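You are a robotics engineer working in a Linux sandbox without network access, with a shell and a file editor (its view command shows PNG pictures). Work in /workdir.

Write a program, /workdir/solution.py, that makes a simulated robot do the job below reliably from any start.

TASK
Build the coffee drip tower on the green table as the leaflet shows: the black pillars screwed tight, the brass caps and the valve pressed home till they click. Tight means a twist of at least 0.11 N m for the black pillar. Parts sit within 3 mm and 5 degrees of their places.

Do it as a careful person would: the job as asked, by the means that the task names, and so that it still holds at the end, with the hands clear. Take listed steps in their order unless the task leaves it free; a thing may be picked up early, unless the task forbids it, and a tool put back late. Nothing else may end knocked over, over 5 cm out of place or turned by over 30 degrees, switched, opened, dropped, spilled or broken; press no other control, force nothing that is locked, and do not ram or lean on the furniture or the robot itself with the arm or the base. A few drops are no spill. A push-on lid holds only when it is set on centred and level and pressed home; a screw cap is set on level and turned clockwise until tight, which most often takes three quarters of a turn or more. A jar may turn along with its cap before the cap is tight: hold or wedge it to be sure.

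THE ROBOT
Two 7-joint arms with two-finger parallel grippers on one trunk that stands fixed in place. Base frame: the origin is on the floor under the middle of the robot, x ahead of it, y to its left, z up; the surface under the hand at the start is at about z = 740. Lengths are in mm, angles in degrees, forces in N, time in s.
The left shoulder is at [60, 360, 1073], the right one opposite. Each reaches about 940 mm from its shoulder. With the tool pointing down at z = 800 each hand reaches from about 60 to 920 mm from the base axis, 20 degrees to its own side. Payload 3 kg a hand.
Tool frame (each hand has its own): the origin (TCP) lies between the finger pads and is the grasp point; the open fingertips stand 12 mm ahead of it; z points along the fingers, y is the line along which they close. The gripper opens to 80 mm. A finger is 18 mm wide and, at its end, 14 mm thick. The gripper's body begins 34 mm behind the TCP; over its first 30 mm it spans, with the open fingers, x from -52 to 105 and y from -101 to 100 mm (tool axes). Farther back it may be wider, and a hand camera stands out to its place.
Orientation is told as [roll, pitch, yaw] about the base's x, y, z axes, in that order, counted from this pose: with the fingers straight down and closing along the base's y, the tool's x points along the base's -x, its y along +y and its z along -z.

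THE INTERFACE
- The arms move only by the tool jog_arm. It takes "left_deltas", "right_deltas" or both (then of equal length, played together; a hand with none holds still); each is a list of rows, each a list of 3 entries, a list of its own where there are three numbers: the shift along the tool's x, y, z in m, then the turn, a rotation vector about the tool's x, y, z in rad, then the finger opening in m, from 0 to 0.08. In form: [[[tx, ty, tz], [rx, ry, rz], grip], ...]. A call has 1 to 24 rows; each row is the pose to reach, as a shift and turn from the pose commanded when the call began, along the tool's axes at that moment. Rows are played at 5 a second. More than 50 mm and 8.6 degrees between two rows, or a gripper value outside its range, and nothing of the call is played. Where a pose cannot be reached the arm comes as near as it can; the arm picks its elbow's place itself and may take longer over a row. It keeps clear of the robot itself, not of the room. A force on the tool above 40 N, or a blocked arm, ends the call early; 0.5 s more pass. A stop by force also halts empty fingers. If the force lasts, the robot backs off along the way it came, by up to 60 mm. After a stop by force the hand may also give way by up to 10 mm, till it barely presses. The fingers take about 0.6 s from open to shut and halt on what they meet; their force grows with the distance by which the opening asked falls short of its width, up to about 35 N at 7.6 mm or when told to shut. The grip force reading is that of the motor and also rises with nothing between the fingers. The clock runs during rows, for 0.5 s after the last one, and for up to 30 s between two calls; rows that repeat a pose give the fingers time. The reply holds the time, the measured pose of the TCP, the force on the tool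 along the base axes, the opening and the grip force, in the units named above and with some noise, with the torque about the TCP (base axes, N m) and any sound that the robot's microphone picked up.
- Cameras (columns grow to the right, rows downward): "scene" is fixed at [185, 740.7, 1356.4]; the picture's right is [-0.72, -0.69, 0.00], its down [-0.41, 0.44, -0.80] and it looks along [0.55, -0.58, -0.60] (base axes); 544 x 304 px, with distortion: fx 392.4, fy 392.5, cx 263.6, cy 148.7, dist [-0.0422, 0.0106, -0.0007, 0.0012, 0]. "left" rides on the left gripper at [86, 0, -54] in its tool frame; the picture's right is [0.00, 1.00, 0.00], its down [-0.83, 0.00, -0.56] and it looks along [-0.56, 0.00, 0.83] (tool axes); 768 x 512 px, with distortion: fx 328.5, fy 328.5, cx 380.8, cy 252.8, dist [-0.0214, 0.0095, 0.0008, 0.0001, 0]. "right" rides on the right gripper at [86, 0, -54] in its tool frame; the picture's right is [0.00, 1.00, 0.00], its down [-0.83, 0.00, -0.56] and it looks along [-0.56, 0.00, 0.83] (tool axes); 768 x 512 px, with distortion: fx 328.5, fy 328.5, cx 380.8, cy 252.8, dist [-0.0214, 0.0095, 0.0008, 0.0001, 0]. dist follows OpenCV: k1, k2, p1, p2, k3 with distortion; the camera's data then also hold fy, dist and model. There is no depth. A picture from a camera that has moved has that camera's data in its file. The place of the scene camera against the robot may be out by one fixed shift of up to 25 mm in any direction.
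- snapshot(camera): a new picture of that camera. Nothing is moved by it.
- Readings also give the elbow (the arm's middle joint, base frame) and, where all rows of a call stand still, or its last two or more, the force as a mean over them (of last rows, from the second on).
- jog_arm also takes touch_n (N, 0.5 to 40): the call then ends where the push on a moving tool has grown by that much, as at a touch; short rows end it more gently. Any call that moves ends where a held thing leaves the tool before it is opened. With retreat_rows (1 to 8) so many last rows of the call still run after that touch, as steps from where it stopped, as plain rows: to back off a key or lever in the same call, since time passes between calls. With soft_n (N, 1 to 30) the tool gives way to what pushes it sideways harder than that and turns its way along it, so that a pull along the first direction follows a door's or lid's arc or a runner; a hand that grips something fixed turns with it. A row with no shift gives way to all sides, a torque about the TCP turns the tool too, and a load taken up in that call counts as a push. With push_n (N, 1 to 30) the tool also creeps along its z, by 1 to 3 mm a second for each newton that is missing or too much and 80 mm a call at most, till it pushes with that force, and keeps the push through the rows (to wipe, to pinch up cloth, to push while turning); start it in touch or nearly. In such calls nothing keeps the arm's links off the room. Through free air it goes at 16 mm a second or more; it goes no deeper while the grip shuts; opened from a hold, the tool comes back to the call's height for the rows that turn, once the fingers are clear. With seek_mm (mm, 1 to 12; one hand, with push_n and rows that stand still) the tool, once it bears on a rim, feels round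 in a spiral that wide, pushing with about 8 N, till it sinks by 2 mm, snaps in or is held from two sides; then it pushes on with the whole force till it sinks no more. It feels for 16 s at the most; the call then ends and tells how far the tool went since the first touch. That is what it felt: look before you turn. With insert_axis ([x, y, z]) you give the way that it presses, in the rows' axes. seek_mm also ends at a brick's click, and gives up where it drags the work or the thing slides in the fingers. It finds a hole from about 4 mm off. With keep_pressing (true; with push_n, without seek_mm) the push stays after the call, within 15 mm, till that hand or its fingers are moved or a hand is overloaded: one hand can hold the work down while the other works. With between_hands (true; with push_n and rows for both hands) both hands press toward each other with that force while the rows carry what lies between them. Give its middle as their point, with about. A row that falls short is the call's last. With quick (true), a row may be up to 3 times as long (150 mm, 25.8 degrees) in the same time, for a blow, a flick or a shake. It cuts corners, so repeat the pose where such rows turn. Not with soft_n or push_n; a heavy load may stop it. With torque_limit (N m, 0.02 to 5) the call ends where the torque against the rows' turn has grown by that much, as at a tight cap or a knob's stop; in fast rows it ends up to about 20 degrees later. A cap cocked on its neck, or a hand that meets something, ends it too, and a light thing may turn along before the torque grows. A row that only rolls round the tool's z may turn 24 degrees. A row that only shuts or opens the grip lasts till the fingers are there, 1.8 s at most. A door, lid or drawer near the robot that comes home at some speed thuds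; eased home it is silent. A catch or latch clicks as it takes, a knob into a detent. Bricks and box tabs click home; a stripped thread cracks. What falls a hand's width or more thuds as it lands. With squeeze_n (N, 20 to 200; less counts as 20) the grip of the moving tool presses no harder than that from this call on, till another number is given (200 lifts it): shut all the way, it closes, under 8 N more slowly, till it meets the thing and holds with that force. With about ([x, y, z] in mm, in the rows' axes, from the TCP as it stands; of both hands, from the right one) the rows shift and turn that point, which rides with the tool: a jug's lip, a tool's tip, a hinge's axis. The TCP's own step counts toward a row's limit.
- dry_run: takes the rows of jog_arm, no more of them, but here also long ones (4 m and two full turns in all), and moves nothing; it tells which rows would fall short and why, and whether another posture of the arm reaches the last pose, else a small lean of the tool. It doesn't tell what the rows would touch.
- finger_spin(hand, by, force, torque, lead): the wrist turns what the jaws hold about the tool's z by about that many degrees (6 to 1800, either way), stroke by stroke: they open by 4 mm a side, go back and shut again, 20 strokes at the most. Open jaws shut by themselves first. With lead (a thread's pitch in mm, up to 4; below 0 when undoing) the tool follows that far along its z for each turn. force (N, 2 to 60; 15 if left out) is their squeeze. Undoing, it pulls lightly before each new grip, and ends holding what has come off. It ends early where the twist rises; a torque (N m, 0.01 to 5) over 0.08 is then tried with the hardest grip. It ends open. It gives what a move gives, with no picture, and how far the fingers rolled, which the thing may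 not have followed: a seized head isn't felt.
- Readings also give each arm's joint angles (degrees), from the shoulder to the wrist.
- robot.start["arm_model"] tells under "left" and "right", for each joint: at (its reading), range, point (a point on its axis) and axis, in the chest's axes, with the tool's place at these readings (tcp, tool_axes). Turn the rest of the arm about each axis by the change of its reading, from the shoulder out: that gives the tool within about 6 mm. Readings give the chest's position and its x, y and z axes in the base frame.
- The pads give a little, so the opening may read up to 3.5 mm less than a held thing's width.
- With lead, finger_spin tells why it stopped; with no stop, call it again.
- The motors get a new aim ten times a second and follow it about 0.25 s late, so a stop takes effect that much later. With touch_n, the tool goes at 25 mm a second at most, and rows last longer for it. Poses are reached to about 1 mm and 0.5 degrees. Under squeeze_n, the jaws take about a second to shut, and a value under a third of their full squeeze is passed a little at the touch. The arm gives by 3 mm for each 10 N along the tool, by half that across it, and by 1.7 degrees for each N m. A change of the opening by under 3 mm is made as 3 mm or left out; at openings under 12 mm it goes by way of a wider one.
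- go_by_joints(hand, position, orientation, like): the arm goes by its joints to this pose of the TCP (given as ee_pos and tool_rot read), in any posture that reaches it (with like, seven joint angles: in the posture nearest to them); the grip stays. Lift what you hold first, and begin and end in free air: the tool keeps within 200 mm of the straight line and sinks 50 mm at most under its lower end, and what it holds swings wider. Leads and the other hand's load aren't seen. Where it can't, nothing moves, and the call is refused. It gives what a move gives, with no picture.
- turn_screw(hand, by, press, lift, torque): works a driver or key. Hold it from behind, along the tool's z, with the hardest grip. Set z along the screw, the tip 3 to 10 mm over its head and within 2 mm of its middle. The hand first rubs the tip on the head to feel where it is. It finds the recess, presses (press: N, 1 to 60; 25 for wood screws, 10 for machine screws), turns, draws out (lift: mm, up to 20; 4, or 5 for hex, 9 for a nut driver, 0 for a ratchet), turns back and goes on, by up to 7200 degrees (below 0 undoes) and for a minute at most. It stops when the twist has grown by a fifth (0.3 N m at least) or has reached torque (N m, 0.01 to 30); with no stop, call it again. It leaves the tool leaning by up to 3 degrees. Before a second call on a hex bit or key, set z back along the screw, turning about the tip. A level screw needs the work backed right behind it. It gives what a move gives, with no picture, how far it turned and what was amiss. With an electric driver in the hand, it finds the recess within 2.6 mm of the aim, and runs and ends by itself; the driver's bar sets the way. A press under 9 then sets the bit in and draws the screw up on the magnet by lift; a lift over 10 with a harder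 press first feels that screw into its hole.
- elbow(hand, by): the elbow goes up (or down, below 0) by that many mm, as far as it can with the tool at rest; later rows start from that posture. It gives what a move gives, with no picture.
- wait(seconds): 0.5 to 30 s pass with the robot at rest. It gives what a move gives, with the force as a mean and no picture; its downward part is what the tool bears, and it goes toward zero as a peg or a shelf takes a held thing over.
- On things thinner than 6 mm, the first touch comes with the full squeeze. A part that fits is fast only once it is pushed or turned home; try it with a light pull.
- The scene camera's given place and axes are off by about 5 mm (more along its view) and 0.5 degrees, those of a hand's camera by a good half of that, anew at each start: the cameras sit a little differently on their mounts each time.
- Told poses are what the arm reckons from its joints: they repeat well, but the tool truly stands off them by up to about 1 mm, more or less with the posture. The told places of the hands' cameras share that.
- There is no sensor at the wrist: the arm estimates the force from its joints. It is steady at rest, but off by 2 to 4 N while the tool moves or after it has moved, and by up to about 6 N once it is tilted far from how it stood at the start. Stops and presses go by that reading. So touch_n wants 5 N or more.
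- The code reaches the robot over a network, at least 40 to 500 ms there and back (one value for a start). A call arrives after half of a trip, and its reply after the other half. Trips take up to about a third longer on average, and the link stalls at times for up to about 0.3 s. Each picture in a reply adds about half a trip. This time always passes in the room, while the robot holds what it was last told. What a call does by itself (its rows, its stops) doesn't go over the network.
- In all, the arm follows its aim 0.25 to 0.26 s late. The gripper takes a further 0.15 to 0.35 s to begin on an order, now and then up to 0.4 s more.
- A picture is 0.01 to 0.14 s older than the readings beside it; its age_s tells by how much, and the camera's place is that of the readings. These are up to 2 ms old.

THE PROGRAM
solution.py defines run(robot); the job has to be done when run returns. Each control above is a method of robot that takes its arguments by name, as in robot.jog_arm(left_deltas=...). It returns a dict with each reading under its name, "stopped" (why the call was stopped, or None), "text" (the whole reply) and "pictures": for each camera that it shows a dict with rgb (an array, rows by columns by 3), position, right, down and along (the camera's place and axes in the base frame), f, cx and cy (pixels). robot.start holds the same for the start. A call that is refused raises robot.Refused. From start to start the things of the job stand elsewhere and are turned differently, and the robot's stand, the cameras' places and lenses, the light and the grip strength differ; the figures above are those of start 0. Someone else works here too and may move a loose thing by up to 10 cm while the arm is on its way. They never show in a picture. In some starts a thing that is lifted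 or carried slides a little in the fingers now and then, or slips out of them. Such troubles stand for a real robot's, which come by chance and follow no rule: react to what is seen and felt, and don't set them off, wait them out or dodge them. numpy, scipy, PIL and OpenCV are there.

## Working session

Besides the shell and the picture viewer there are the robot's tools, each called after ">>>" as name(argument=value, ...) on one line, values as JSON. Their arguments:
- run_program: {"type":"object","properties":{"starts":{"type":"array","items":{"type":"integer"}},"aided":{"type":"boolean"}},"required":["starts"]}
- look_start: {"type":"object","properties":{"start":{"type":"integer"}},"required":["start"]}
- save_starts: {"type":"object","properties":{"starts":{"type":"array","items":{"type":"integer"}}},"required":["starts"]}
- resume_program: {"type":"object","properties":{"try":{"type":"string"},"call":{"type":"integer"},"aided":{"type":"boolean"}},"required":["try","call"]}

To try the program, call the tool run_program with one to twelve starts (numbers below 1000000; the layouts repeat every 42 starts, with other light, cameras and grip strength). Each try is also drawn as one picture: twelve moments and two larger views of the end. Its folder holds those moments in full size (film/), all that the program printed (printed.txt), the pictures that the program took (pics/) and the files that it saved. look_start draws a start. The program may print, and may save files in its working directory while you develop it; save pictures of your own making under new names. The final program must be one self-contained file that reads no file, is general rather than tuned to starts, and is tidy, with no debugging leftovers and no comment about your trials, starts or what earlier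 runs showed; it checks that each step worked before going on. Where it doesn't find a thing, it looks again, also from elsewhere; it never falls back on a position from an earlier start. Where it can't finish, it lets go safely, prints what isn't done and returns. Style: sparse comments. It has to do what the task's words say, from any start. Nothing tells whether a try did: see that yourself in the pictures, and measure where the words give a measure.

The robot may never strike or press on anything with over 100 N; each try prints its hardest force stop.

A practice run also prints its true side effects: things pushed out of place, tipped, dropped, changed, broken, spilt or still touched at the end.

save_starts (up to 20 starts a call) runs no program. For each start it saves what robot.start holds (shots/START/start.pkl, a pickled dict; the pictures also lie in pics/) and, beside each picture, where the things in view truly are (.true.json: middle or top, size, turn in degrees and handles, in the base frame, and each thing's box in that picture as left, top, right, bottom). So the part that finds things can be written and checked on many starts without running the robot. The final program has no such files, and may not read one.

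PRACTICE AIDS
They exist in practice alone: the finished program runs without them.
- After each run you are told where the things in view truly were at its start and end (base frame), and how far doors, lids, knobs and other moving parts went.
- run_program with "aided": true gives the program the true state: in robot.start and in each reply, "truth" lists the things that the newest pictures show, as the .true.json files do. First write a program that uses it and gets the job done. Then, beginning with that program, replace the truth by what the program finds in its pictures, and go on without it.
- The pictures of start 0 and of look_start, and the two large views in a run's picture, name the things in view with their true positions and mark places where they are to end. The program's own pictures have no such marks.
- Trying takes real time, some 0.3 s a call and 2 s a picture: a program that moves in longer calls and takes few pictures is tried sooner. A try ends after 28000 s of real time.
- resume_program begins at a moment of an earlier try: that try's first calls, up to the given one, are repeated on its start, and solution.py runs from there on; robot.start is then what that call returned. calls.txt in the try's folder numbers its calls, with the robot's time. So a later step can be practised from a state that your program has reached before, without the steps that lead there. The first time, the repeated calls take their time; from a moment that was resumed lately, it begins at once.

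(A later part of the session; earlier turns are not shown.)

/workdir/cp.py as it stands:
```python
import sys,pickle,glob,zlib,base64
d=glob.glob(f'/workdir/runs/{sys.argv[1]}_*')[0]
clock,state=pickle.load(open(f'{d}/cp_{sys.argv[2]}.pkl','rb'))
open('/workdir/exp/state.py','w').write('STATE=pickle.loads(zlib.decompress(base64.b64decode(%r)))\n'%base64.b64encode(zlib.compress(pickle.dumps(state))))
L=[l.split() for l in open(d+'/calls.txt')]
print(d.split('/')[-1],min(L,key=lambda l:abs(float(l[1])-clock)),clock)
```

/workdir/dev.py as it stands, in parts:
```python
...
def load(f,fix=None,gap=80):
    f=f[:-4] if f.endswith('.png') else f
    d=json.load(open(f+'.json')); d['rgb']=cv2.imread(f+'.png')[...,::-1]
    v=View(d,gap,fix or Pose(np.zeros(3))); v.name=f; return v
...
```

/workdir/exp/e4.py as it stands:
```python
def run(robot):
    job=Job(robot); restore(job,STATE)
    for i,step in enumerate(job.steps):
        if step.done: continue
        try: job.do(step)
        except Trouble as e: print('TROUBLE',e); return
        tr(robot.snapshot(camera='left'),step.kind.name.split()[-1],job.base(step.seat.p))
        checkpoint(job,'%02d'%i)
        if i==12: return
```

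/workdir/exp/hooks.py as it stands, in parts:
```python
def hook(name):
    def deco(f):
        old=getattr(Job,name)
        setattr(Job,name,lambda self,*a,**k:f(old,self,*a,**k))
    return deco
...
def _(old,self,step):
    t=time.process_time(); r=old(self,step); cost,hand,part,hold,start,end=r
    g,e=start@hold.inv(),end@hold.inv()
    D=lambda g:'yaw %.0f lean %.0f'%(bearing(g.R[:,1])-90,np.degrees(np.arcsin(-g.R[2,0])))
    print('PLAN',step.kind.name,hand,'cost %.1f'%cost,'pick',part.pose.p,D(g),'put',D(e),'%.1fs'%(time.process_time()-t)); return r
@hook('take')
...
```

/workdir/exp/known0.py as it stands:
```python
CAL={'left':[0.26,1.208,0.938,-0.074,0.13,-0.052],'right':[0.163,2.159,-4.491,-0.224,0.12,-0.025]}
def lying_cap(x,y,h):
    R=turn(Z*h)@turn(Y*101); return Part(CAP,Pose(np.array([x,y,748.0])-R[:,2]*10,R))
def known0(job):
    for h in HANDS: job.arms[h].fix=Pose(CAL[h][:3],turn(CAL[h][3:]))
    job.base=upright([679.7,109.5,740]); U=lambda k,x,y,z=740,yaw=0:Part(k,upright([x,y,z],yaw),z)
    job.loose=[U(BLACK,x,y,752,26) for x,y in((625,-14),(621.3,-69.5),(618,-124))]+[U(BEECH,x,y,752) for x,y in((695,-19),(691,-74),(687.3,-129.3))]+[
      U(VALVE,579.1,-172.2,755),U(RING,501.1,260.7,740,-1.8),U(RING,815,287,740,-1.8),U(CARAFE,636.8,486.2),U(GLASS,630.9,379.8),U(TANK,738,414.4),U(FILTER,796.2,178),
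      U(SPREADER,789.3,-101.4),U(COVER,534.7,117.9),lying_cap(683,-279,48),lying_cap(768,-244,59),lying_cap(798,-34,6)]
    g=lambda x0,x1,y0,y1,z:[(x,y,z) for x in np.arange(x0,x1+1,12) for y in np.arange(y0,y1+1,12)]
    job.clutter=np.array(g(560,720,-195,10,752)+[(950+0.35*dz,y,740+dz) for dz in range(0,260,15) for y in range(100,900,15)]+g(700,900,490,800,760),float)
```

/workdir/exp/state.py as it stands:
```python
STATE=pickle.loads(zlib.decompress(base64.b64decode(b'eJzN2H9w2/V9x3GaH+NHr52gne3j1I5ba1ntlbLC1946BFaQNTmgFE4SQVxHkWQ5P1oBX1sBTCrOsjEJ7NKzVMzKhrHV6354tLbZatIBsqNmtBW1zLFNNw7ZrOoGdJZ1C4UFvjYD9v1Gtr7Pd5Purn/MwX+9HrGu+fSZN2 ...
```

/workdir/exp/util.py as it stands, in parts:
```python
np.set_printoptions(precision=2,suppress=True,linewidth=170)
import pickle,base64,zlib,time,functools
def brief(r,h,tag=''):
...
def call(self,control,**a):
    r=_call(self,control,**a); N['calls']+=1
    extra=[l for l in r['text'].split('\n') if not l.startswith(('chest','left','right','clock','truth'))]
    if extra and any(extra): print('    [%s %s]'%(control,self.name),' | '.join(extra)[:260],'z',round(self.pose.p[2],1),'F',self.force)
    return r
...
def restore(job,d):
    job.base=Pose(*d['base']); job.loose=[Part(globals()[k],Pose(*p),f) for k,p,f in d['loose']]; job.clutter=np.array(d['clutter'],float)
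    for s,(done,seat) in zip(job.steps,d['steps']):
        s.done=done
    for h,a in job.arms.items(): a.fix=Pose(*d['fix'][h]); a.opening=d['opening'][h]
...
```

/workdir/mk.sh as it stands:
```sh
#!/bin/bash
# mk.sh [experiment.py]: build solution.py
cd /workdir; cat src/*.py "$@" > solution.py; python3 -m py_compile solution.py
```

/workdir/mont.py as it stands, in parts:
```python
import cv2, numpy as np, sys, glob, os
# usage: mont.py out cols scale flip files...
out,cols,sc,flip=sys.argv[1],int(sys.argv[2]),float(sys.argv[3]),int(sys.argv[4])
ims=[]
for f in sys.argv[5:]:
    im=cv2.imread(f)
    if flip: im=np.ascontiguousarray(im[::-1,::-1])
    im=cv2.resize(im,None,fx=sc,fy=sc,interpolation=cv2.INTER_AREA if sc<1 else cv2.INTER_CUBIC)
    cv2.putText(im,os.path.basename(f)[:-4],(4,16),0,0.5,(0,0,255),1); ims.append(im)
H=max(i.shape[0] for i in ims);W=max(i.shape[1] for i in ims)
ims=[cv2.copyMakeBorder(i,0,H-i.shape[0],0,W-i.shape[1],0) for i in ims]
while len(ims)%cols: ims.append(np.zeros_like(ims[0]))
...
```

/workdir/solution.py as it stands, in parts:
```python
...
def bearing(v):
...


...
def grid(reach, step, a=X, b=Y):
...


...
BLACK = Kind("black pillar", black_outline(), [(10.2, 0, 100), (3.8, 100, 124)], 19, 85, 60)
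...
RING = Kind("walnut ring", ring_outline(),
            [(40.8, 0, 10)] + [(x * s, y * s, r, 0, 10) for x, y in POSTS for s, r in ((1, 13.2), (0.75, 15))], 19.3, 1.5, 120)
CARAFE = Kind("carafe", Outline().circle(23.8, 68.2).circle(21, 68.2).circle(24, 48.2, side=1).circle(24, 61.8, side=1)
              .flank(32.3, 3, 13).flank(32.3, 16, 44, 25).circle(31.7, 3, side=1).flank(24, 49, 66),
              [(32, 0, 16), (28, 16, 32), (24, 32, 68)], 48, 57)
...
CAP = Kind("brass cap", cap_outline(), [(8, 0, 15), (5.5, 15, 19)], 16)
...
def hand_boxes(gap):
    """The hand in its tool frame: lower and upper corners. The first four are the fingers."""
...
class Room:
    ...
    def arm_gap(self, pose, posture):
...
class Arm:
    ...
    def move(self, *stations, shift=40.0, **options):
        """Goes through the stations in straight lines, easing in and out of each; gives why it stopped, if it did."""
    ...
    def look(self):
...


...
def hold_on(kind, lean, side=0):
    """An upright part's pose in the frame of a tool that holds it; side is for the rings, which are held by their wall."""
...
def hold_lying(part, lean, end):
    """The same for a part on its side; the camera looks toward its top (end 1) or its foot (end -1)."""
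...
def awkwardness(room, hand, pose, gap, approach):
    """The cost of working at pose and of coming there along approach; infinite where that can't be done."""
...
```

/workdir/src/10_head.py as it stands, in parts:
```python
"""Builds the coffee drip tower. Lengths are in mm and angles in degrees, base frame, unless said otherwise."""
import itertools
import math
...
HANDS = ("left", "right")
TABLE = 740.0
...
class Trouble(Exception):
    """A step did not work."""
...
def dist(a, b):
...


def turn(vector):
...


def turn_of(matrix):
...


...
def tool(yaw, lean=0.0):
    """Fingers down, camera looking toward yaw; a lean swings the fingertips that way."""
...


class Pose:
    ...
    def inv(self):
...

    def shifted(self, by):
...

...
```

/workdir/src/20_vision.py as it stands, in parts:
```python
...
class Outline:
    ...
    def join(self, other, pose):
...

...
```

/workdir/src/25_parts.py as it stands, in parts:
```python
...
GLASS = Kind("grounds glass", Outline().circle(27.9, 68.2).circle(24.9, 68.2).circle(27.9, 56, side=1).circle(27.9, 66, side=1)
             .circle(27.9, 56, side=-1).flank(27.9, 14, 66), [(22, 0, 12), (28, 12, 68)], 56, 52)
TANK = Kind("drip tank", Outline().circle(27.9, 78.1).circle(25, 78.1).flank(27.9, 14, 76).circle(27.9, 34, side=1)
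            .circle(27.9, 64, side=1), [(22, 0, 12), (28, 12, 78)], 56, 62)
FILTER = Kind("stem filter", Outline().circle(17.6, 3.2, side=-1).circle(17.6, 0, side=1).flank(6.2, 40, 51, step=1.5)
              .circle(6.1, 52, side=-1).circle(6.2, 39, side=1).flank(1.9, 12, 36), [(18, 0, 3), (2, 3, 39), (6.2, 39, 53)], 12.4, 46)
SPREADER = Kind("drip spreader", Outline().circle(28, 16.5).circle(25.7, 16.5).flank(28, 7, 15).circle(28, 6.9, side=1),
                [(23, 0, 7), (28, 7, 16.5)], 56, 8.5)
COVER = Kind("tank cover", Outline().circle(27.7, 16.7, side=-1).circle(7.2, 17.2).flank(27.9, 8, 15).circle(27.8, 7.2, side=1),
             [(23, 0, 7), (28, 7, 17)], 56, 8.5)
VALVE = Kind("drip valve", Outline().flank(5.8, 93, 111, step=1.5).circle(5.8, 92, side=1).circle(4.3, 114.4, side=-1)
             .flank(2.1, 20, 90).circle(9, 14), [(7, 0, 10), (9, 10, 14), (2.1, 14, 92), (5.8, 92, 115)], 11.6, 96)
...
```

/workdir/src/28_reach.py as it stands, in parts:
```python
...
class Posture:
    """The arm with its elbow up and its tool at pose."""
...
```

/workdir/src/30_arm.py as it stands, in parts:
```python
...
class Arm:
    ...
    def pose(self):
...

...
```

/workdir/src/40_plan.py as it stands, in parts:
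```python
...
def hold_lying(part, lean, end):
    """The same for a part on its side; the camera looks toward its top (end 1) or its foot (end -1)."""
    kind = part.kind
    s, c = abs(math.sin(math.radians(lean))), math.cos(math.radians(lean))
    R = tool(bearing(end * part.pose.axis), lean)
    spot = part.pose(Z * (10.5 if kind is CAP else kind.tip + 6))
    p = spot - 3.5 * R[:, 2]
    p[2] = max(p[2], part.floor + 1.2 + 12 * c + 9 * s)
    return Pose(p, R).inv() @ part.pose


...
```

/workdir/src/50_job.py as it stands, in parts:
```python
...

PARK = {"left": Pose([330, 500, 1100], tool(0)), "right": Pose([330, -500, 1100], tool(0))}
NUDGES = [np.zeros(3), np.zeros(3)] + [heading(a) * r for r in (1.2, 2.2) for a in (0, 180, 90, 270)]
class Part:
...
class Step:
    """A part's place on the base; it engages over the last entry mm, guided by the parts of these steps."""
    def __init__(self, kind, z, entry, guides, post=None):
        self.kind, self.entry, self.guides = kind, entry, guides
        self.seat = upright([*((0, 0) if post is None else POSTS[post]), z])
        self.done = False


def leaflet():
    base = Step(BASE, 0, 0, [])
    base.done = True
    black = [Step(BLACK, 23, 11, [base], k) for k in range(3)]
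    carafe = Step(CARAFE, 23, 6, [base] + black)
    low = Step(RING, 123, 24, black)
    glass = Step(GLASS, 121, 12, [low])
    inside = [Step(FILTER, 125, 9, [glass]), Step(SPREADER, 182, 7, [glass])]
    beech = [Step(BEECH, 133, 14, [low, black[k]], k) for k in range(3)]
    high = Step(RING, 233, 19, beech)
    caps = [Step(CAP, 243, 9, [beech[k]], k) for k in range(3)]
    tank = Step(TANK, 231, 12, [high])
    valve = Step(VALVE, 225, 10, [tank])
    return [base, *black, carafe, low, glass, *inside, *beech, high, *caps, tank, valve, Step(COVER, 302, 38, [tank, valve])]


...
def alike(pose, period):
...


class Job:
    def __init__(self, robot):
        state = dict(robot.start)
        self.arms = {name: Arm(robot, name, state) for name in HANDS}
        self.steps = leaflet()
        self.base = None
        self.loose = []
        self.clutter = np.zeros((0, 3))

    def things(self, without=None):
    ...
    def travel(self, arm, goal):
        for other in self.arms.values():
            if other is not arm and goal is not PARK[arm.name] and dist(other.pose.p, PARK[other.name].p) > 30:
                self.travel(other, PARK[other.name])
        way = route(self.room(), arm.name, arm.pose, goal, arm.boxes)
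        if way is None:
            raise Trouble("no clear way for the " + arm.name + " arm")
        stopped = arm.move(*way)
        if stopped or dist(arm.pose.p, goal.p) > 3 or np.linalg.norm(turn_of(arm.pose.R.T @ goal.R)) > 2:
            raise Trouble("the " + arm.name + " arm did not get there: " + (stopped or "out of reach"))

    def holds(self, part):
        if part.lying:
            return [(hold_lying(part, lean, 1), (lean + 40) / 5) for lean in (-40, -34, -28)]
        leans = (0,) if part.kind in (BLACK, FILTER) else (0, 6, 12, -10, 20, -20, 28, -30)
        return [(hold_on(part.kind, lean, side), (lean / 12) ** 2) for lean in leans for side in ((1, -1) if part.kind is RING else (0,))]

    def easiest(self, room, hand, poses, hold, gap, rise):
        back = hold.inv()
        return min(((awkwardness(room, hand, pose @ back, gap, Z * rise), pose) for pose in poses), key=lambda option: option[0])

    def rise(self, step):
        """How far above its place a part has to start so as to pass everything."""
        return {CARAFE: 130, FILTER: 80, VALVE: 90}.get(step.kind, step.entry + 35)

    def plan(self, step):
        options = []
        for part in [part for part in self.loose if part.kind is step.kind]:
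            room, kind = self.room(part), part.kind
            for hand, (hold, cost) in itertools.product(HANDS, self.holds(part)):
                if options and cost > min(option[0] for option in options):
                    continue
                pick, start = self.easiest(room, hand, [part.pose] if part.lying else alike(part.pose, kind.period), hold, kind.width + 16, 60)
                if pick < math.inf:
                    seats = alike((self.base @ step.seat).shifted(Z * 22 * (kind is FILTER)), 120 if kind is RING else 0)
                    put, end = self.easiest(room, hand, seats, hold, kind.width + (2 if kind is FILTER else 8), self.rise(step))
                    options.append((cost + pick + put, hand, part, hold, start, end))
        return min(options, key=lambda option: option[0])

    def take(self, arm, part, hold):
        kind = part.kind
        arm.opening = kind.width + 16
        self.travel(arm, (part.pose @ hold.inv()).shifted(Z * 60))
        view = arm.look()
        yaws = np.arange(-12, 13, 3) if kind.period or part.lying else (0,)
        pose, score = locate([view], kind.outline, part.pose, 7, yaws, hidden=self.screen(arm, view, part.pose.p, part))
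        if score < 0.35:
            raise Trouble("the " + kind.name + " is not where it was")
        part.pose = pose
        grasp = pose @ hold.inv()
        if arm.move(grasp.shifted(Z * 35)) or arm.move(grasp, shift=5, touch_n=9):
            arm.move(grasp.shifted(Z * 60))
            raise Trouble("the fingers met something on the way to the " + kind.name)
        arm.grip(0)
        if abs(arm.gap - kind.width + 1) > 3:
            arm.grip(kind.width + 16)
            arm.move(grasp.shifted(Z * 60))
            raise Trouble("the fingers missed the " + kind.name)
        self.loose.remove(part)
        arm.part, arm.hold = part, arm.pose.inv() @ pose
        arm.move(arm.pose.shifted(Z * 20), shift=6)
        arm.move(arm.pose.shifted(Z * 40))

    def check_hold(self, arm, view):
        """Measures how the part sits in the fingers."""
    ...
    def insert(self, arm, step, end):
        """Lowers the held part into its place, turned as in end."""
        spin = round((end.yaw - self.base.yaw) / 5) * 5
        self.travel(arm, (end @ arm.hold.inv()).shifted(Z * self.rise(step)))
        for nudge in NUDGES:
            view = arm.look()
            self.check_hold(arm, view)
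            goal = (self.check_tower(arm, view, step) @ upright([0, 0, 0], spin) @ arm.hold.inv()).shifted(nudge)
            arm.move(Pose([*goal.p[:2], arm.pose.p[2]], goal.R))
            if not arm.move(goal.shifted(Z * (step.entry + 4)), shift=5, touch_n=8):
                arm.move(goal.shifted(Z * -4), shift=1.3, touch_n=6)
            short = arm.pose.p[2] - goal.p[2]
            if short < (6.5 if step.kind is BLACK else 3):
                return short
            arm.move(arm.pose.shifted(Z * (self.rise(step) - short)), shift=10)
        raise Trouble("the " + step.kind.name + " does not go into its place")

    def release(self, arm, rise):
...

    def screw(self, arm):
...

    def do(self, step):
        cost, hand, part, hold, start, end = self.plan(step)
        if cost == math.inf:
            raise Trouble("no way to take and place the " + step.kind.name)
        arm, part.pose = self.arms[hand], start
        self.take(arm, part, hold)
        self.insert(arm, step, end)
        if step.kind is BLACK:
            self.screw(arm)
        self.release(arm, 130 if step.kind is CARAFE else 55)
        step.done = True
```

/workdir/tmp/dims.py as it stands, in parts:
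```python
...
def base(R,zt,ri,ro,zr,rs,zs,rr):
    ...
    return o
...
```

>>> resume_program(try="011_start0", call=85, aided=true)

```text
start 0: the program ran to its end; ended at 569 s after 55 calls; force stops 0; side effects: none; picture: runs/016_start0/film.png
truly, at the start (base frame, mm): beech pillar middle [695.0, -19.0, 811.0], turned -94.0 degrees; beech pillar middle [691.0, -74.0, 811.0], turned -94.0 degrees; beech pillar middle [688.0, -128.0, 811.0], turned -94.0 degrees; walnut ring middle [494.0, 274.0, 745.0], turned 28.0 degrees; walnut ring middle [801.0, 288.0, 745.0], turned -92.0 degrees; amber carafe middle [637.0, 487.0, 774.0], turned -18.0 degrees; grounds glass middle [631.0, 380.0, 774.0], turned 113.0 degrees; blue drip tank middle [738.0, 415.0, 779.0], turned 90.0 degrees; stem filter middle [796.0, 178.0, 766.0], turned -166.0 degrees; drip spreader middle [790.0, -100.0, 748.0], turned -30.0 degrees; tank cover middle [535.0, 118.0, 748.0], turned -176.0 degrees; black pillar middle [625.0, -14.0, 814.0], turned -94.0 degrees; brass cap middle [768.0, -244.0, 748.0], turned 59.0 degrees; black pillar middle [622.0, -69.0, 814.0], turned -94.0 degrees; brass cap middle [683.0, -278.0, 748.0], turned 47.0 degrees; black pillar middle [618.0, -124.0, 814.0], turned -94.0 degrees
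truly, at the end (base frame, mm): beech pillar middle [695.0, -19.0, 811.0], turned -94.0 degrees; beech pillar middle [691.0, -74.0, 811.0], turned -94.0 degrees; beech pillar middle [688.0, -128.0, 811.0], turned -94.0 degrees; walnut ring middle [674.0, 124.0, 868.0], turned 22.0 degrees; walnut ring middle [801.0, 288.0, 745.0], turned -92.0 degrees; amber carafe middle [680.0, 110.0, 797.0], turned -41.0 degrees; grounds glass middle [679.0, 110.0, 889.0], turned 106.0 degrees; blue drip tank middle [738.0, 415.0, 779.0], turned 90.0 degrees; stem filter middle [678.0, 111.0, 886.0], turned -53.0 degrees; drip spreader middle [679.0, 109.0, 925.0], turned -128.0 degrees; tank cover middle [535.0, 118.0, 748.0], turned -176.0 degrees; black pillar middle [737.0, 104.0, 825.0], turned -33.0 degrees; black pillar middle [645.0, 65.0, 825.0], turned -19.0 degrees; brass cap middle [683.0, -278.0, 748.0], turned 47.0 degrees; black pillar middle [657.0, 164.0, 825.0], turned 11.0 degrees; brass cap middle [798.0, -34.0, 748.0], turned 6.0 degrees
PLAN grounds glass left cost 1.6 pick [630.9 379.8 740. ] yaw 0 lean -0 put yaw -7 lean -0 0.5s
  took: moved [0.11 0.27 0.  ] gap 55.2 hold [ 0.09 -0.03  0.5 ] [-0.2 -0.2 -0.2]
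  hold [-0.07 -0.07 -0.01] [-0.34  0.07 -0.  ] score 0.55 gap 55.2
  tower [679.66 110.9 ] -7.2 guides [-0.01 -0.17] -0.0 score 0.74 0.73
  inserted: short -4.5
   truth grounds glass [680.0, 110.0, 889.0] 106.0 0 [855.0, 923.0]
== checkpoint 06 clock 487.1
PLAN stem filter left cost 5.9 pick [796.2 178.  740. ] yaw -135 lean -0 put yaw -22 lean -0 0.1s
  took: moved [-0.83  0.25  0.  ] gap 11.5 hold [0.08 0.15 0.  ] [0.  0.  0.1]
  hold [ 0.06 -0.11  0.08] [-0.11 -0.33 -0.  ] score 0.66 gap 11.5
  tower [679.29 110.42] -7.0 guides [-1.19  0.15] 0.0 score 0.63 0.61
  inserted: short -4.4
   truth stem filter [678.0, 111.0, 886.0] -53.0 0 [859.0, 912.0]
== checkpoint 07 clock 521.4
PLAN drip spreader right cost 9.8 pick [ 789.3 -101.4  740. ] yaw -225 lean 6 put yaw 38 lean 6 0.4s
  took: moved [-0.05  0.49  0.  ] gap 53.5 hold [-0.41 -0.74  0.37] [-0.1  0.   0. ]
  hold [-0.17  0.37 -0.53] [-0.16  0.02  0.  ] score 0.70 gap 53.5
  tower [678.99 109.51] -7.6 guides [0.02 0.03] -0.0 score 0.62 0.37
  inserted: short -4.9
   truth drip spreader [679.0, 109.0, 925.0] -128.0 0 [916.0, 933.0]
== checkpoint 08 clock 556.0
PLAN beech pillar left cost 2.6 pick [691. -74. 752.] yaw -60 lean 6 put yaw -8 lean 6 2.1s
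TROUBLE the left arm did not get there: out of reach
```

```bash
cd /workdir && sed 's/stopped in row.*as far along as the tool got/touch/' runs/016_start0/printed.txt | cut -c1-220
```

```text
PLAN grounds glass left cost 1.6 pick [630.9 379.8 740. ] yaw 0 lean -0 put yaw -7 lean -0 0.5s
  took: moved [0.11 0.27 0.  ] gap 55.2 hold [ 0.09 -0.03  0.5 ] [-0.2 -0.2 -0.2]
  hold [-0.07 -0.07 -0.01] [-0.34  0.07 -0.  ] score 0.55 gap 55.2
  tower [679.66 110.9 ] -7.2 guides [-0.01 -0.17] -0.0 score 0.74 0.73
  inserted: short -4.5
   truth grounds glass [680.0, 110.0, 889.0] 106.0 0 [855.0, 923.0]
== checkpoint 06 clock 487.1
PLAN stem filter left cost 5.9 pick [796.2 178.  740. ] yaw -135 lean -0 put yaw -22 lean -0 0.1s
  took: moved [-0.83  0.25  0.  ] gap 11.5 hold [0.08 0.15 0.  ] [0.  0.  0.1]
  hold [ 0.06 -0.11  0.08] [-0.11 -0.33 -0.  ] score 0.66 gap 11.5
  tower [679.29 110.42] -7.0 guides [-1.19  0.15] 0.0 score 0.63 0.61
  inserted: short -4.4
   truth stem filter [678.0, 111.0, 886.0] -53.0 0 [859.0, 912.0]
== checkpoint 07 clock 521.4
PLAN drip spreader right cost 9.8 pick [ 789.3 -101.4  740. ] yaw -225 lean 6 put yaw 38 lean 6 0.4s
  took: moved [-0.05  0.49  0.  ] gap 53.5 hold [-0.41 -0.74  0.37] [-0.1  0.   0. ]
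  hold [-0.17  0.37 -0.53] [-0.16  0.02  0.  ] score 0.70 gap 53.5
  tower [678.99 109.51] -7.6 guides [0.02 0.03] -0.0 score 0.62 0.37
  inserted: short -4.9
   truth drip spreader [679.0, 109.0, 925.0] -128.0 0 [916.0, 933.0]
== checkpoint 08 clock 556.0
PLAN beech pillar left cost 2.6 pick [691. -74. 752.] yaw -60 lean 6 put yaw -8 lean 6 2.1s
TROUBLE the left arm did not get there: out of reach
```

```bash
cd /workdir && python3 - <<'E'
s=open('/workdir/src/50_job.py').read()
s=s.replace("Step(GLASS, 121, 12","Step(GLASS, 115, 18").replace("Step(FILTER, 125","Step(FILTER, 119").replace("Step(SPREADER, 182","Step(SPREADER, 176").replace("Step(TANK, 231, 12","Step(TANK, 225, 18").replace("Step(VALVE, 225","Step(VALVE, 219").replace("Step(COVER, 302","Step(COVER, 296")
open('/workdir/src/50_job.py','w').write(s)
s=open('/workdir/exp/util.py').read()
s=s.replace("print('    [%s %s]'%(control,self.name),' | '.join(extra)[:260]","print('    [%s %s]'%(control,self.name),re.sub('stopped in row.*as much as was asked.*tool got','touch',' | '.join(extra))[:260]").replace("import pickle,","import re,pickle,")
open('/workdir/exp/util.py','w').write(s)
E
cat >> exp/hooks.py <<'E'
@hook('travel')
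def _(old,self,arm,goal):
    try: old(self,arm,goal)
    except Trouble:
        P=Posture(arm.name,goal); print('  travel failed',arm.pose.p,goal.p,turn_of(arm.pose.R.T@goal.R),arm.state[arm.name+'_joint angles'],'model',np.round([P.span,P.bend,P.roll,P.spin]),P.elbow,arm.state[arm.name+'_elbow']); raise
E
python3 cp.py 016 08; ./mk.sh exp/util.py exp/state.py exp/hooks.py exp/e4.py; tail -4 runs/016_start0/calls.txt; python3 mont.py tmp/m.png 3 0.75 0 runs/016_start0/d*.jpg
```

```text
016_start0 ['137', '556.0', 's', 'jog_arm'] 556.0
137 556.0 s jog_arm
138 556.2 s snapshot
139 563.0 s jog_arm
140 568.5 s jog_arm
```

View /workdir/tmp/m.png

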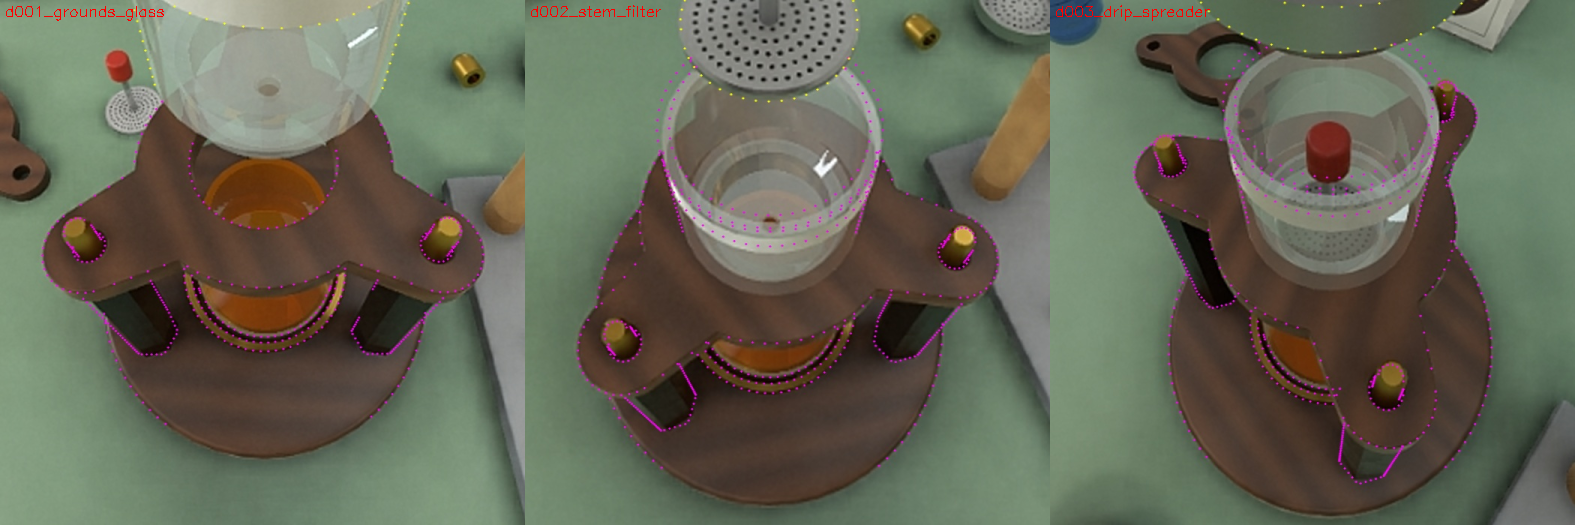

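>>> resume_program(try="016_start0", call=138, aided=true)

```text
start 0: the program ran to its end; ended at 655 s after 51 calls; force stops 0; side effects: none; picture: runs/017_start0/film.png
truly, at the start (base frame, mm): beech pillar middle [695.0, -19.0, 811.0], turned -94.0 degrees; beech pillar middle [691.0, -74.0, 811.0], turned -94.0 degrees; beech pillar middle [688.0, -128.0, 811.0], turned -94.0 degrees; walnut ring middle [494.0, 274.0, 745.0], turned 28.0 degrees; walnut ring middle [801.0, 288.0, 745.0], turned -92.0 degrees; amber carafe middle [637.0, 487.0, 774.0], turned -18.0 degrees; grounds glass middle [631.0, 380.0, 774.0], turned 113.0 degrees; blue drip tank middle [738.0, 415.0, 779.0], turned 90.0 degrees; stem filter middle [796.0, 178.0, 766.0], turned -166.0 degrees; drip spreader middle [790.0, -100.0, 748.0], turned -30.0 degrees; tank cover middle [535.0, 118.0, 748.0], turned -176.0 degrees; black pillar middle [625.0, -14.0, 814.0], turned -94.0 degrees; brass cap middle [768.0, -244.0, 748.0], turned 59.0 degrees; black pillar middle [622.0, -69.0, 814.0], turned -94.0 degrees; brass cap middle [683.0, -278.0, 748.0], turned 47.0 degrees; black pillar middle [618.0, -124.0, 814.0], turned -94.0 degrees
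truly, at the end (base frame, mm): beech pillar middle [644.0, 65.0, 933.0], turned -116.0 degrees; beech pillar middle [737.0, 104.0, 933.0], turned -41.0 degrees; beech pillar middle [657.0, 164.0, 933.0], turned -101.0 degrees; walnut ring middle [674.0, 124.0, 868.0], turned 23.0 degrees; walnut ring middle [801.0, 288.0, 745.0], turned -92.0 degrees; amber carafe middle [680.0, 110.0, 797.0], turned -41.0 degrees; grounds glass middle [679.0, 110.0, 889.0], turned 106.0 degrees; blue drip tank middle [738.0, 415.0, 779.0], turned 90.0 degrees; stem filter middle [678.0, 111.0, 886.0], turned -53.0 degrees; drip spreader middle [679.0, 109.0, 925.0], turned -128.0 degrees; tank cover middle [535.0, 118.0, 748.0], turned -176.0 degrees; black pillar middle [737.0, 104.0, 825.0], turned -33.0 degrees; brass cap middle [768.0, -244.0, 748.0], turned 59.0 degrees; black pillar middle [645.0, 65.0, 825.0], turned -19.0 degrees; brass cap middle [683.0, -278.0, 748.0], turned 47.0 degrees; black pillar middle [657.0, 164.0, 825.0], turned 11.0 degrees
PLAN beech pillar left cost 2.5 pick [691. -74. 752.] yaw -60 lean 6 put yaw -8 lean 6 2.4s
  took: moved [0.39 0.09 0.  ] gap 19.9 hold [-0.04 -0.44 -0.67] [0.01 0.2  0.1 ]
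  hold [0.3  0.28 0.02] [ 0.14  0.18 -0.  ] score 0.79 gap 19.9
  tower [679.12 109.44] -6.7 guides [0.55 0.02] 0.0 score 0.62 0.61
    [jog_arm left] touch z 969.3 F [-0.7  0.1  0.9]
  inserted: short 0.1
   truth beech pillar [737.0, 104.0, 933.0] -41.0 0 [873.0, 992.0]
== checkpoint 09 clock 590.8
PLAN beech pillar left cost 2.9 pick [ 687.3 -129.3  752. ] yaw -30 lean 6 put yaw -37 lean 6 1.9s
  took: moved [0.27 0.83 0.  ] gap 19.9 hold [-0.96 -0.    0.23] [-0.38  0.    0.2 ]
  hold [ 0.06 -0.09 -0.  ] [-0.15  0.17  0.  ] score 0.80 gap 19.9
  tower [679.48 110.46] -7.1 guides [0.11 0.05] -0.0 score 0.70 0.71
    [jog_arm left] touch z 970.2 F [2.  0.5 0.1]
  inserted: short 0.2
   truth beech pillar [657.0, 164.0, 933.0] -101.0 0 [873.0, 992.0]
== checkpoint 10 clock 619.8
PLAN beech pillar right cost 2.1 pick [695. -19. 752.] yaw 75 lean 6 put yaw 53 lean 6 1.0s
  took: moved [-0.1  -0.49  0.  ] gap 19.9 hold [-0.2   0.13 -0.66] [-0.12  0.1  -0.2 ]
  hold [-0.86 -0.31 -0.18] [-0.07  0.07  0.  ] score 0.77 gap 19.9
  tower [678.85 109.49] -7.0 guides [ 0.07 -0.01] -0.0 score 0.73 0.70
    [jog_arm right] touch z 969.3 F [0.  1.9 1.7]
  inserted: short 0.4
   truth beech pillar [644.0, 65.0, 933.0] -116.0 0 [873.0, 992.0]
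== checkpoint 11 clock 650.3
PLAN walnut ring left cost 5.8 pick [815. 287. 740.] yaw 88 lean -0 put yaw -37 lean -0 0.1s
  travel failed [ 326.5 -497.4 1101. ] [ 330. -500. 1100.] [ 0.2  0.  -0.3] [17.5, -59.6, -35.2, 153.6, -29.9, 82.0, 2.7] model [319.  72.   0.  27.] [ -94.82 -279.72 1349.14] [-153.0, -477.1, 1291.0]
  travel failed [ 330.1  498.8 1102.5] [783.62 287.99 813.5 ] [  0.16  -0.   -88.4 ] [-36.3, -47.5, 7.8, 154.8, 5.9, 72.5, -33.0] model [641.  49.   0. -94.] [ 354.4   330.7  1211.33] [-76.8, 246.1, 1347.0]
TROUBLE the right arm did not get there: out of reach
```

```bash
cd /workdir && python3 - <<'E'
s=open('/workdir/src/50_job.py').read()
s=s.replace('Pose([330, 500, 1100], tool(0)), "right": Pose([330, -500, 1100], tool(0))','Pose([430, 500, 1100], tool(0)), "right": Pose([430, -500, 1100], tool(0))')
s=s.replace("dist(arm.pose.p, goal.p) > 3 or np.linalg.norm(turn_of(arm.pose.R.T @ goal.R)) > 2","dist(arm.pose.p, goal.p) > 6 or np.linalg.norm(turn_of(arm.pose.R.T @ goal.R)) > 3")
old=s[s.index("    def holds(self"):s.index("    def take(self")]
new='''    def easiest(self, room, hand, poses, hold, gap, rise):
        back = hold.inv()
        return min(((awkwardness(room, hand, pose @ back, gap, Z * rise), pose) for pose in poses), key=lambda option: option[0])

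    def ways_in(self, step, part, room):
        """For each hand and hold that can bring the part into its place: the cost, hand, hold and the part's last pose."""
        kind = step.kind
        seats = alike((self.base @ step.seat).shifted(Z * 22 * (kind is FILTER)), 120 if kind is RING else 0)
        ways = []
        for hand, (hold, cost) in itertools.product(HANDS, holds(part, True)):
            put, end = self.easiest(room, hand, seats, hold, kind.width + (3 if kind is FILTER else 8), step.rise)
            ways += [(cost + put, hand, hold, end)] * (put < math.inf)
        return sorted(ways, key=lambda way: way[0])

    def transfer(self, part, ways, room):
        """The best of these ways, counting the effort to take the part."""
        best = Transfer(math.inf, None, part, None, None, None)
        starts = [part.pose] if part.lying else alike(part.pose, part.kind.period)
        for cost, hand, hold, end in ways:
            if cost < best.cost:
                pick, start = self.easiest(room, hand, starts, hold, part.kind.width + 16, 60)
                best = min(best, Transfer(cost + pick, hand, part, hold, start, end), key=cost_of)
        return best

    def free_spots(self, room, kind):
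        """Places on the table near the robot with most room round them."""
        spots = np.array([p for p in grid(400, 30) + [520, 0, TABLE] if 440 < p[0] < 700 and self.is_table(p)])
        gaps = np.array([np.hypot(*(room.points[:, :2] - p[:2]).T).min() for p in spots])
        chosen = []
        for i in np.argsort(-np.minimum(gaps, 150) + 0.15 * np.hypot(*(spots - [540, 0, 0])[:, :2].T)):
            if gaps[i] > kind.radius + 25 and all(dist(spots[i], p) > 100 for p in chosen):
                chosen.append(spots[i])
        return chosen[:5]

    def is_table(self, p):
        return True

    def staging(self, step, part):
        """A transfer of the part to a spot on the table from where it can be brought into its place."""
        room, kind = self.room(part), part.kind
        rests = [Part(kind, Pose(spot + Z * (part.pose.p[2] - part.floor), turn(Z * yaw) @ part.pose.R))
                 for spot in self.free_spots(room, kind) for yaw in (range(0, 360, 30) if part.lying else (0,))]
        ways = self.ways_in(step, part, room)
        onward = sorted((self.transfer(rest, ways, room) for rest in rests), key=cost_of)
        best = Transfer(math.inf, None, part, None, None, None)
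        for second in onward[:8]:
            if second.cost < best.cost:
                ends = [second.part.pose] if part.lying else alike(second.part.pose, 120 if kind is RING else 0)
                ways = []
                for hand, (hold, cost) in itertools.product(HANDS, holds(part, False)):
                    put, end = self.easiest(room, hand, ends, hold, kind.width + 8, 50)
                    ways.append((second.cost + cost + put, hand, hold, end))
                best = min(best, self.transfer(part, ways, room), key=cost_of)
        return best

    def plan(self, step):
        """The next transfer for this step, and whether it ends in the part's place."""
        parts = [part for part in self.loose if part.kind is step.kind]
        direct = min((self.transfer(part, self.ways_in(step, part, self.room(part)), self.room(part)) for part in parts), key=cost_of)
        if direct.cost < 14:
            return direct, True
        staged = min((self.staging(step, part) for part in parts), key=cost_of)
        if min(direct.cost, staged.cost) == math.inf:
            raise Trouble("no way to take and place the " + step.kind.name)
        return (direct, True) if direct.cost < staged.cost + 3 else (staged, False)

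'''
s=s.replace(old,new)
s=s.replace("self.rise(step)","step.rise")
s=s.replace('''        self.done = False


def leaflet''','''        self.rise = {CARAFE: 130, FILTER: 80, VALVE: 90, CAP: 25}.get(kind, entry + 35)
        self.done = False


def leaflet''')
s=s.replace('''class Job:
''','''def holds(part, to_place):
    """The holds worth trying, each with a cost."""
    kind = part.kind
    if part.lying and to_place:
        return [(hold_lying(part, lean, 1), (lean + 40) / 5) for lean in (-40, -34, -28)]
    if part.lying:
        return [(hold_lying(part, lean, end), (lean / 15) ** 2) for lean in (0, 12, -12, 24, -24, -36) for end in (1, -1)]
    leans = (0,) if kind in (BLACK, FILTER) and to_place else (0, 6, 12, -10, 20, -20, 28, -30, -38)
    return [(hold_on(kind, lean, side), (lean / 15) ** 2) for lean in leans for side in ((1, -1) if kind is RING else (0,))]


Transfer = collections.namedtuple("Transfer", "cost hand part hold start end")


def cost_of(transfer):
    return transfer.cost


class Job:
''')
old=s[s.index("    def do(self"):]
new='''    def set_down(self, arm, end):
        part = arm.part
        self.travel(arm, (end @ arm.hold.inv()).shifted(Z * 50))
        self.check_hold(arm, arm.look())
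        goal = end @ arm.hold.inv()
        if not arm.move(goal.shifted(Z * 5), shift=5, touch_n=8):
            arm.move(goal.shifted(Z * -4), shift=1.3, touch_n=6)
        part.pose, part.floor = end, TABLE
        self.release(arm, 55)
        self.loose.append(part)

    def press(self, arm):
        arm.heard = ""
        arm.move(arm.pose.shifted(Z * -16), shift=1.3, touch_n=28)

    def do(self, step):
        while True:
            transfer, final = self.plan(step)
            arm, transfer.part.pose = self.arms[transfer.hand], transfer.start
            self.take(arm, transfer.part, transfer.hold)
            if final:
                break
            self.set_down(arm, transfer.end)
        self.insert(arm, step, transfer.end)
        if step.kind is BLACK:
            self.screw(arm)
        if step.kind in (CAP, VALVE):
            self.press(arm)
        self.release(arm, {CARAFE: 130, CAP: 40}.get(step.kind, 55))
        step.done = True


'''
s=s.replace(old,new)
s=s.replace("if short < (6.5 if step.kind is BLACK else 3):","if short < {BLACK: 6.5, CAP: 7, VALVE: 7}.get(step.kind, 3):")
open('/workdir/src/50_job.py','w').write(s)
s=open('/workdir/src/10_head.py').read()
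s=s.replace("import itertools","import collections\nimport itertools")
open('/workdir/src/10_head.py','w').write(s)
s=open('/workdir/exp/hooks.py').read()
s=s.replace("cost,hand,part,hold,start,end=r","(cost,hand,part,hold,start,end),final=r").replace("'put',D(e),","'put' if final else 'stage %s'%end.p,D(e),")
open('/workdir/exp/hooks.py','w').write(s)
E
cat > tmp/t1.py <<'E'
exec(open('/workdir/solution.py').read())
r=pickle.load(open('/workdir/shots/0/start.pkl','rb'))
class R: start=r
job=Job(R); restore(job,STATE)
for step in job.steps[1:]:
    if step.done: continue
    while True:
        t,final=job.plan(step)
        if final: break
        t.part.pose=t.end
    job.loose.remove(t.part); step.done=True
E
python3 cp.py 017 11; sed -i 's/if i==12: return/if i==18: return/' exp/e4.py; ./mk.sh exp/util.py exp/state.py exp/hooks.py exp/e4.py; python3 tmp/t1.py
```

```text
017_start0 ['187', '650.3', 's', 'jog_arm'] 650.3Traceback (most recent call last):
  File "/workdir/tmp/t1.py", line 8, in <module>
    t,final=job.plan(step)
            ~~~~~~~~^^^^^^
  File "<string>", line 1003, in <lambda>
  File "<string>", line 1007, in _
  File "<string>", line 843, in plan
  File "<string>", line 843, in <genexpr>
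  File "<string>", line 796, in ways_in
TypeError: can't multiply sequence by non-int of type 'numpy.bool'
```

```bash
cd /workdir && python3 - <<'E'
s=open('/workdir/src/50_job.py').read()
s=s.replace("            ways += [(cost + put, hand, hold, end)] * (put < math.inf)\n","            ways.append((cost + put, hand, hold, end))\n")
open('/workdir/src/50_job.py','w').write(s)
E
./mk.sh exp/util.py exp/state.py exp/hooks.py exp/e4.py; python3 tmp/t1.py
```

```text
PLAN walnut ring left cost 5.8 pick [815. 287. 740.] yaw 88 lean -0 put yaw -37 lean -0 0.3sTraceback (most recent call last):
  File "/workdir/tmp/t1.py", line 8, in <module>
    t,final=job.plan(step)
            ~~~~~~~~^^^^^^
  File "<string>", line 1003, in <lambda>
  File "<string>", line 1007, in _
  File "<string>", line 848, in plan
Trouble: no way to take and place the brass cap
```

```bash
cd /workdir && cat > tmp/t2.py <<'E'
exec(open('/workdir/solution.py').read())
r=pickle.load(open('/workdir/shots/0/start.pkl','rb'))
class R: start=r
job=Job(R); restore(job,STATE)
job.steps[12].done=True
job.loose=[p for p in job.loose if p.kind is not RING]
room=job.room()
cap=[p for p in job.loose if p.kind is CAP][0]
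hold=hold_lying(cap,-40,1); print(hold.p,hold.R)
for step in job.steps[13:16]:
  print(step.seat.p)
  for pose in alike(job.base@step.seat,30):
    g=pose@hold.inv()
    for h in HANDS:
        P=Posture(h,g)
        if P.feasible: print(h,round(bearing(g.R[:,1])-90),np.round([P.span,P.bend,P.roll,P.spin]),room.gaps(g,hand_boxes(24)),room.arm_gap(g,P))
E
python3 tmp/t2.py
```

```text
[ 5.59 -0.   12.87] [[-0.48 -0.   -0.87]
 [ 0.    1.   -0.  ]
 [ 0.87 -0.   -0.48]]
[ 58.   0. 243.]
right -7 [ 635.   39.   84. -107.] [ 0.    0.    5.15  5.15 11.08 10.5  53.78  7.14  0.   29.57] 39.26238545646477
right 83 [646.  47.  78. 107.] [ 0.    0.31  4.6  12.67  2.   45.46 53.78 56.6  57.44 61.72] 40.0
left -97 [629.  74.  65. 119.] [ 0.31  0.   12.67  4.6   2.   45.46 53.78 56.6  57.44 61.72] 40.0
left -67 [559.  45.  88. 120.] [ 0.07  0.   12.53  4.43 11.03 10.52 53.85 23.83 31.21 29.39] 40.0
right -37 [ 698.   74.   65. -106.] [ 0.    0.   10.78  4.42  2.07 12.64 53.85  0.    0.   17.7 ] 28.883805059382723
[-29.    50.23 243.  ]
right 83 [613.  40.  86. 111.] [ 0.    0.   10.78  4.42  2.   12.58 53.78  0.    0.   17.55] 28.82648008955202
right -247 [676.  73.  66. 111.] [ 0.    0.41  5.15  5.15 11.   10.52 53.85  7.25  0.   29.27] 39.26238545646474
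left -127 [646. 101.  47. 133.] [  0.     0.     9.14  12.56  35.37  76.37  53.85  73.01  67.73 105.37] 40.0
left -97 [552.  75.  65. 128.] [  0.11   0.    12.67  12.45  35.41  76.41  53.78  73.01  67.78 105.41] 40.0
left -67 [479.  48.  90. 128.] [  0.07   0.    12.53  12.39  35.48  76.48  53.85  73.01  67.85 105.48] 40.0
[-29.   -50.23 243.  ]
right 83 [558.  45.  87. 120.] [  0.     0.11  12.45  12.67  35.41  76.41  53.78  73.01  67.78 105.41] 40.0
right -247 [629.  75.  65. 120.] [  0.     0.    12.56   9.14  35.37  76.37  53.85  73.01  67.73 105.37] 40.0
left -127 [643.  95.  52. 128.] [ 0.41  0.    5.15  5.15 11.   10.52 53.85  7.25  0.   29.27] 39.262385456464784
left -97 [551.  67.  71. 125.] [ 0.    0.    4.42 10.78  2.   12.58 53.78  0.    0.   17.55] 28.82648008955202
left -67 [492.  40.  99. 127.] [ 0.    0.    4.43 12.39 11.03 10.53 53.85 23.83 31.55 29.39] 40.0
```

```bash
cd /workdir && sed -i 's/Z \* (10.5 if kind is CAP/Z * (15 if kind is CAP/' src/40_plan.py && ./mk.sh exp/util.py exp/state.py exp/hooks.py exp/e4.py; python3 tmp/t1.py
```

```text
PLAN walnut ring left cost 5.8 pick [815. 287. 740.] yaw 88 lean -0 put yaw -37 lean -0 0.3s
PLAN brass cap right cost 10.2 pick [ 676.43 -286.29  749.91] yaw 48 lean -40 put yaw -262 lean 61 0.2s
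PLAN brass cap right cost 20.0 pick [ 762.94 -252.41  749.91] yaw 59 lean -0 stage [460.     0.   749.91] yaw -61 lean -0 2.0s
PLAN brass cap left cost 9.9 pick [460.     0.   749.91] yaw -61 lean -40 put yaw -127 lean 61 0.2s
PLAN brass cap right cost 22.6 pick [788.24 -35.03 749.91] yaw 6 lean 12 stage [ 610.   -360.    749.91] yaw -54 lean 12 1.0s
PLAN brass cap right cost 10.1 pick [ 610.   -360.    749.91] yaw -54 lean -40 put yaw -232 lean 61 0.1s
PLAN drip tank left cost 1.6 pick [738.  414.4 740. ] yaw 0 lean -0 put yaw -7 lean -0 1.2s
PLAN drip valve left cost 2.4 pick [ 579.1 -172.2  755. ] yaw -45 lean -0 put yaw -22 lean -0 1.1s
PLAN tank cover left cost 5.7 pick [534.7 117.9 740. ] yaw 0 lean -0 put yaw -7 lean -0 1.3s
```

>>> resume_program(try="017_start0", call=187, aided=true)

```text
start 0: the program ran to its end; ended at 659 s after 3 calls; force stops 0; side effects: none; picture: runs/018_start0/film.png
truly, at the start (base frame, mm): beech pillar middle [695.0, -19.0, 811.0], turned -94.0 degrees; beech pillar middle [691.0, -74.0, 811.0], turned -94.0 degrees; beech pillar middle [688.0, -128.0, 811.0], turned -94.0 degrees; walnut ring middle [494.0, 274.0, 745.0], turned 28.0 degrees; walnut ring middle [801.0, 288.0, 745.0], turned -92.0 degrees; amber carafe middle [637.0, 487.0, 774.0], turned -18.0 degrees; grounds glass middle [631.0, 380.0, 774.0], turned 113.0 degrees; blue drip tank middle [738.0, 415.0, 779.0], turned 90.0 degrees; stem filter middle [796.0, 178.0, 766.0], turned -166.0 degrees; drip spreader middle [790.0, -100.0, 748.0], turned -30.0 degrees; tank cover middle [535.0, 118.0, 748.0], turned -176.0 degrees; black pillar middle [625.0, -14.0, 814.0], turned -94.0 degrees; brass cap middle [768.0, -244.0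, 748.0], turned 59.0 degrees; black pillar middle [622.0, -69.0, 814.0], turned -94.0 degrees; brass cap middle [683.0, -278.0, 748.0], turned 47.0 degrees; black pillar middle [618.0, -124.0, 814.0], turned -94.0 degrees
truly, at the end (base frame, mm): beech pillar middle [737.0, 104.0, 933.0], turned -41.0 degrees; beech pillar middle [657.0, 164.0, 933.0], turned -101.0 degrees; walnut ring middle [674.0, 124.0, 868.0], turned 23.0 degrees; walnut ring middle [801.0, 288.0, 745.0], turned -92.0 degrees; amber carafe middle [680.0, 110.0, 797.0], turned -41.0 degrees; grounds glass middle [679.0, 110.0, 889.0], turned 106.0 degrees; blue drip tank middle [738.0, 415.0, 779.0], turned 90.0 degrees; stem filter middle [678.0, 111.0, 886.0], turned -53.0 degrees; tank cover middle [535.0, 118.0, 748.0], turned -176.0 degrees; black pillar middle [737.0, 104.0, 825.0], turned -33.0 degrees; brass cap middle [768.0, -244.0, 748.0], turned 59.0 degrees; black pillar middle [645.0, 65.0, 825.0], turned -19.0 degrees; brass cap middle [683.0, -278.0, 748.0], turned 47.0 degrees; black pillar middle [657.0, 164.0, 825.0], turned 11.0 degrees; brass cap middle [798.0, -34.0, 748.0], turned 6.0 degrees; drip valve middle [579.0, -171.0, 812.0], turned -94.0 degrees
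PLAN walnut ring left cost 5.8 pick [815. 287. 740.] yaw 88 lean -0 put yaw -37 lean -0 0.4s
TROUBLE the walnut ring is not where it was
```

```bash
cd /workdir && head -30 runs/018_start0/printed.txt | cut -c1-220; python3 mont.py tmp/m.png 4 0.55 0 runs/018_start0/d*.jpg
```

```text
PLAN walnut ring left cost 5.8 pick [815. 287. 740.] yaw 88 lean -0 put yaw -37 lean -0 0.4s
TROUBLE the walnut ring is not where it was[ WARN:0@0.012] global loadsave.cpp:275 findDecoder imread_('runs/018_start0/d*.jpg'): can't open/read file: check file path/integrity
Traceback (most recent call last):
  File "/workdir/mont.py", line 8, in <module>
    im=cv2.resize(im,None,fx=sc,fy=sc,interpolation=cv2.INTER_AREA if sc<1 else cv2.INTER_CUBIC)
cv2.error: OpenCV(4.12.0) /io/opencv/modules/imgproc/src/resize.cpp:4208: error: (-215:Assertion failed) !ssize.empty() in function 'resize'
```

```bash
cd /workdir && sed -i 's/U(RING,815,287/U(RING,786.5,288.5/' exp/known0.py && cat >> exp/state.py <<'E'
STATE['loose']=[(k,([786.5,288.5,740],p[1]) if k=='RING' else p,f) for k,p,f in STATE['loose']]
E
./mk.sh exp/util.py exp/state.py exp/hooks.py exp/e4.py
```

```text
(no output)
```

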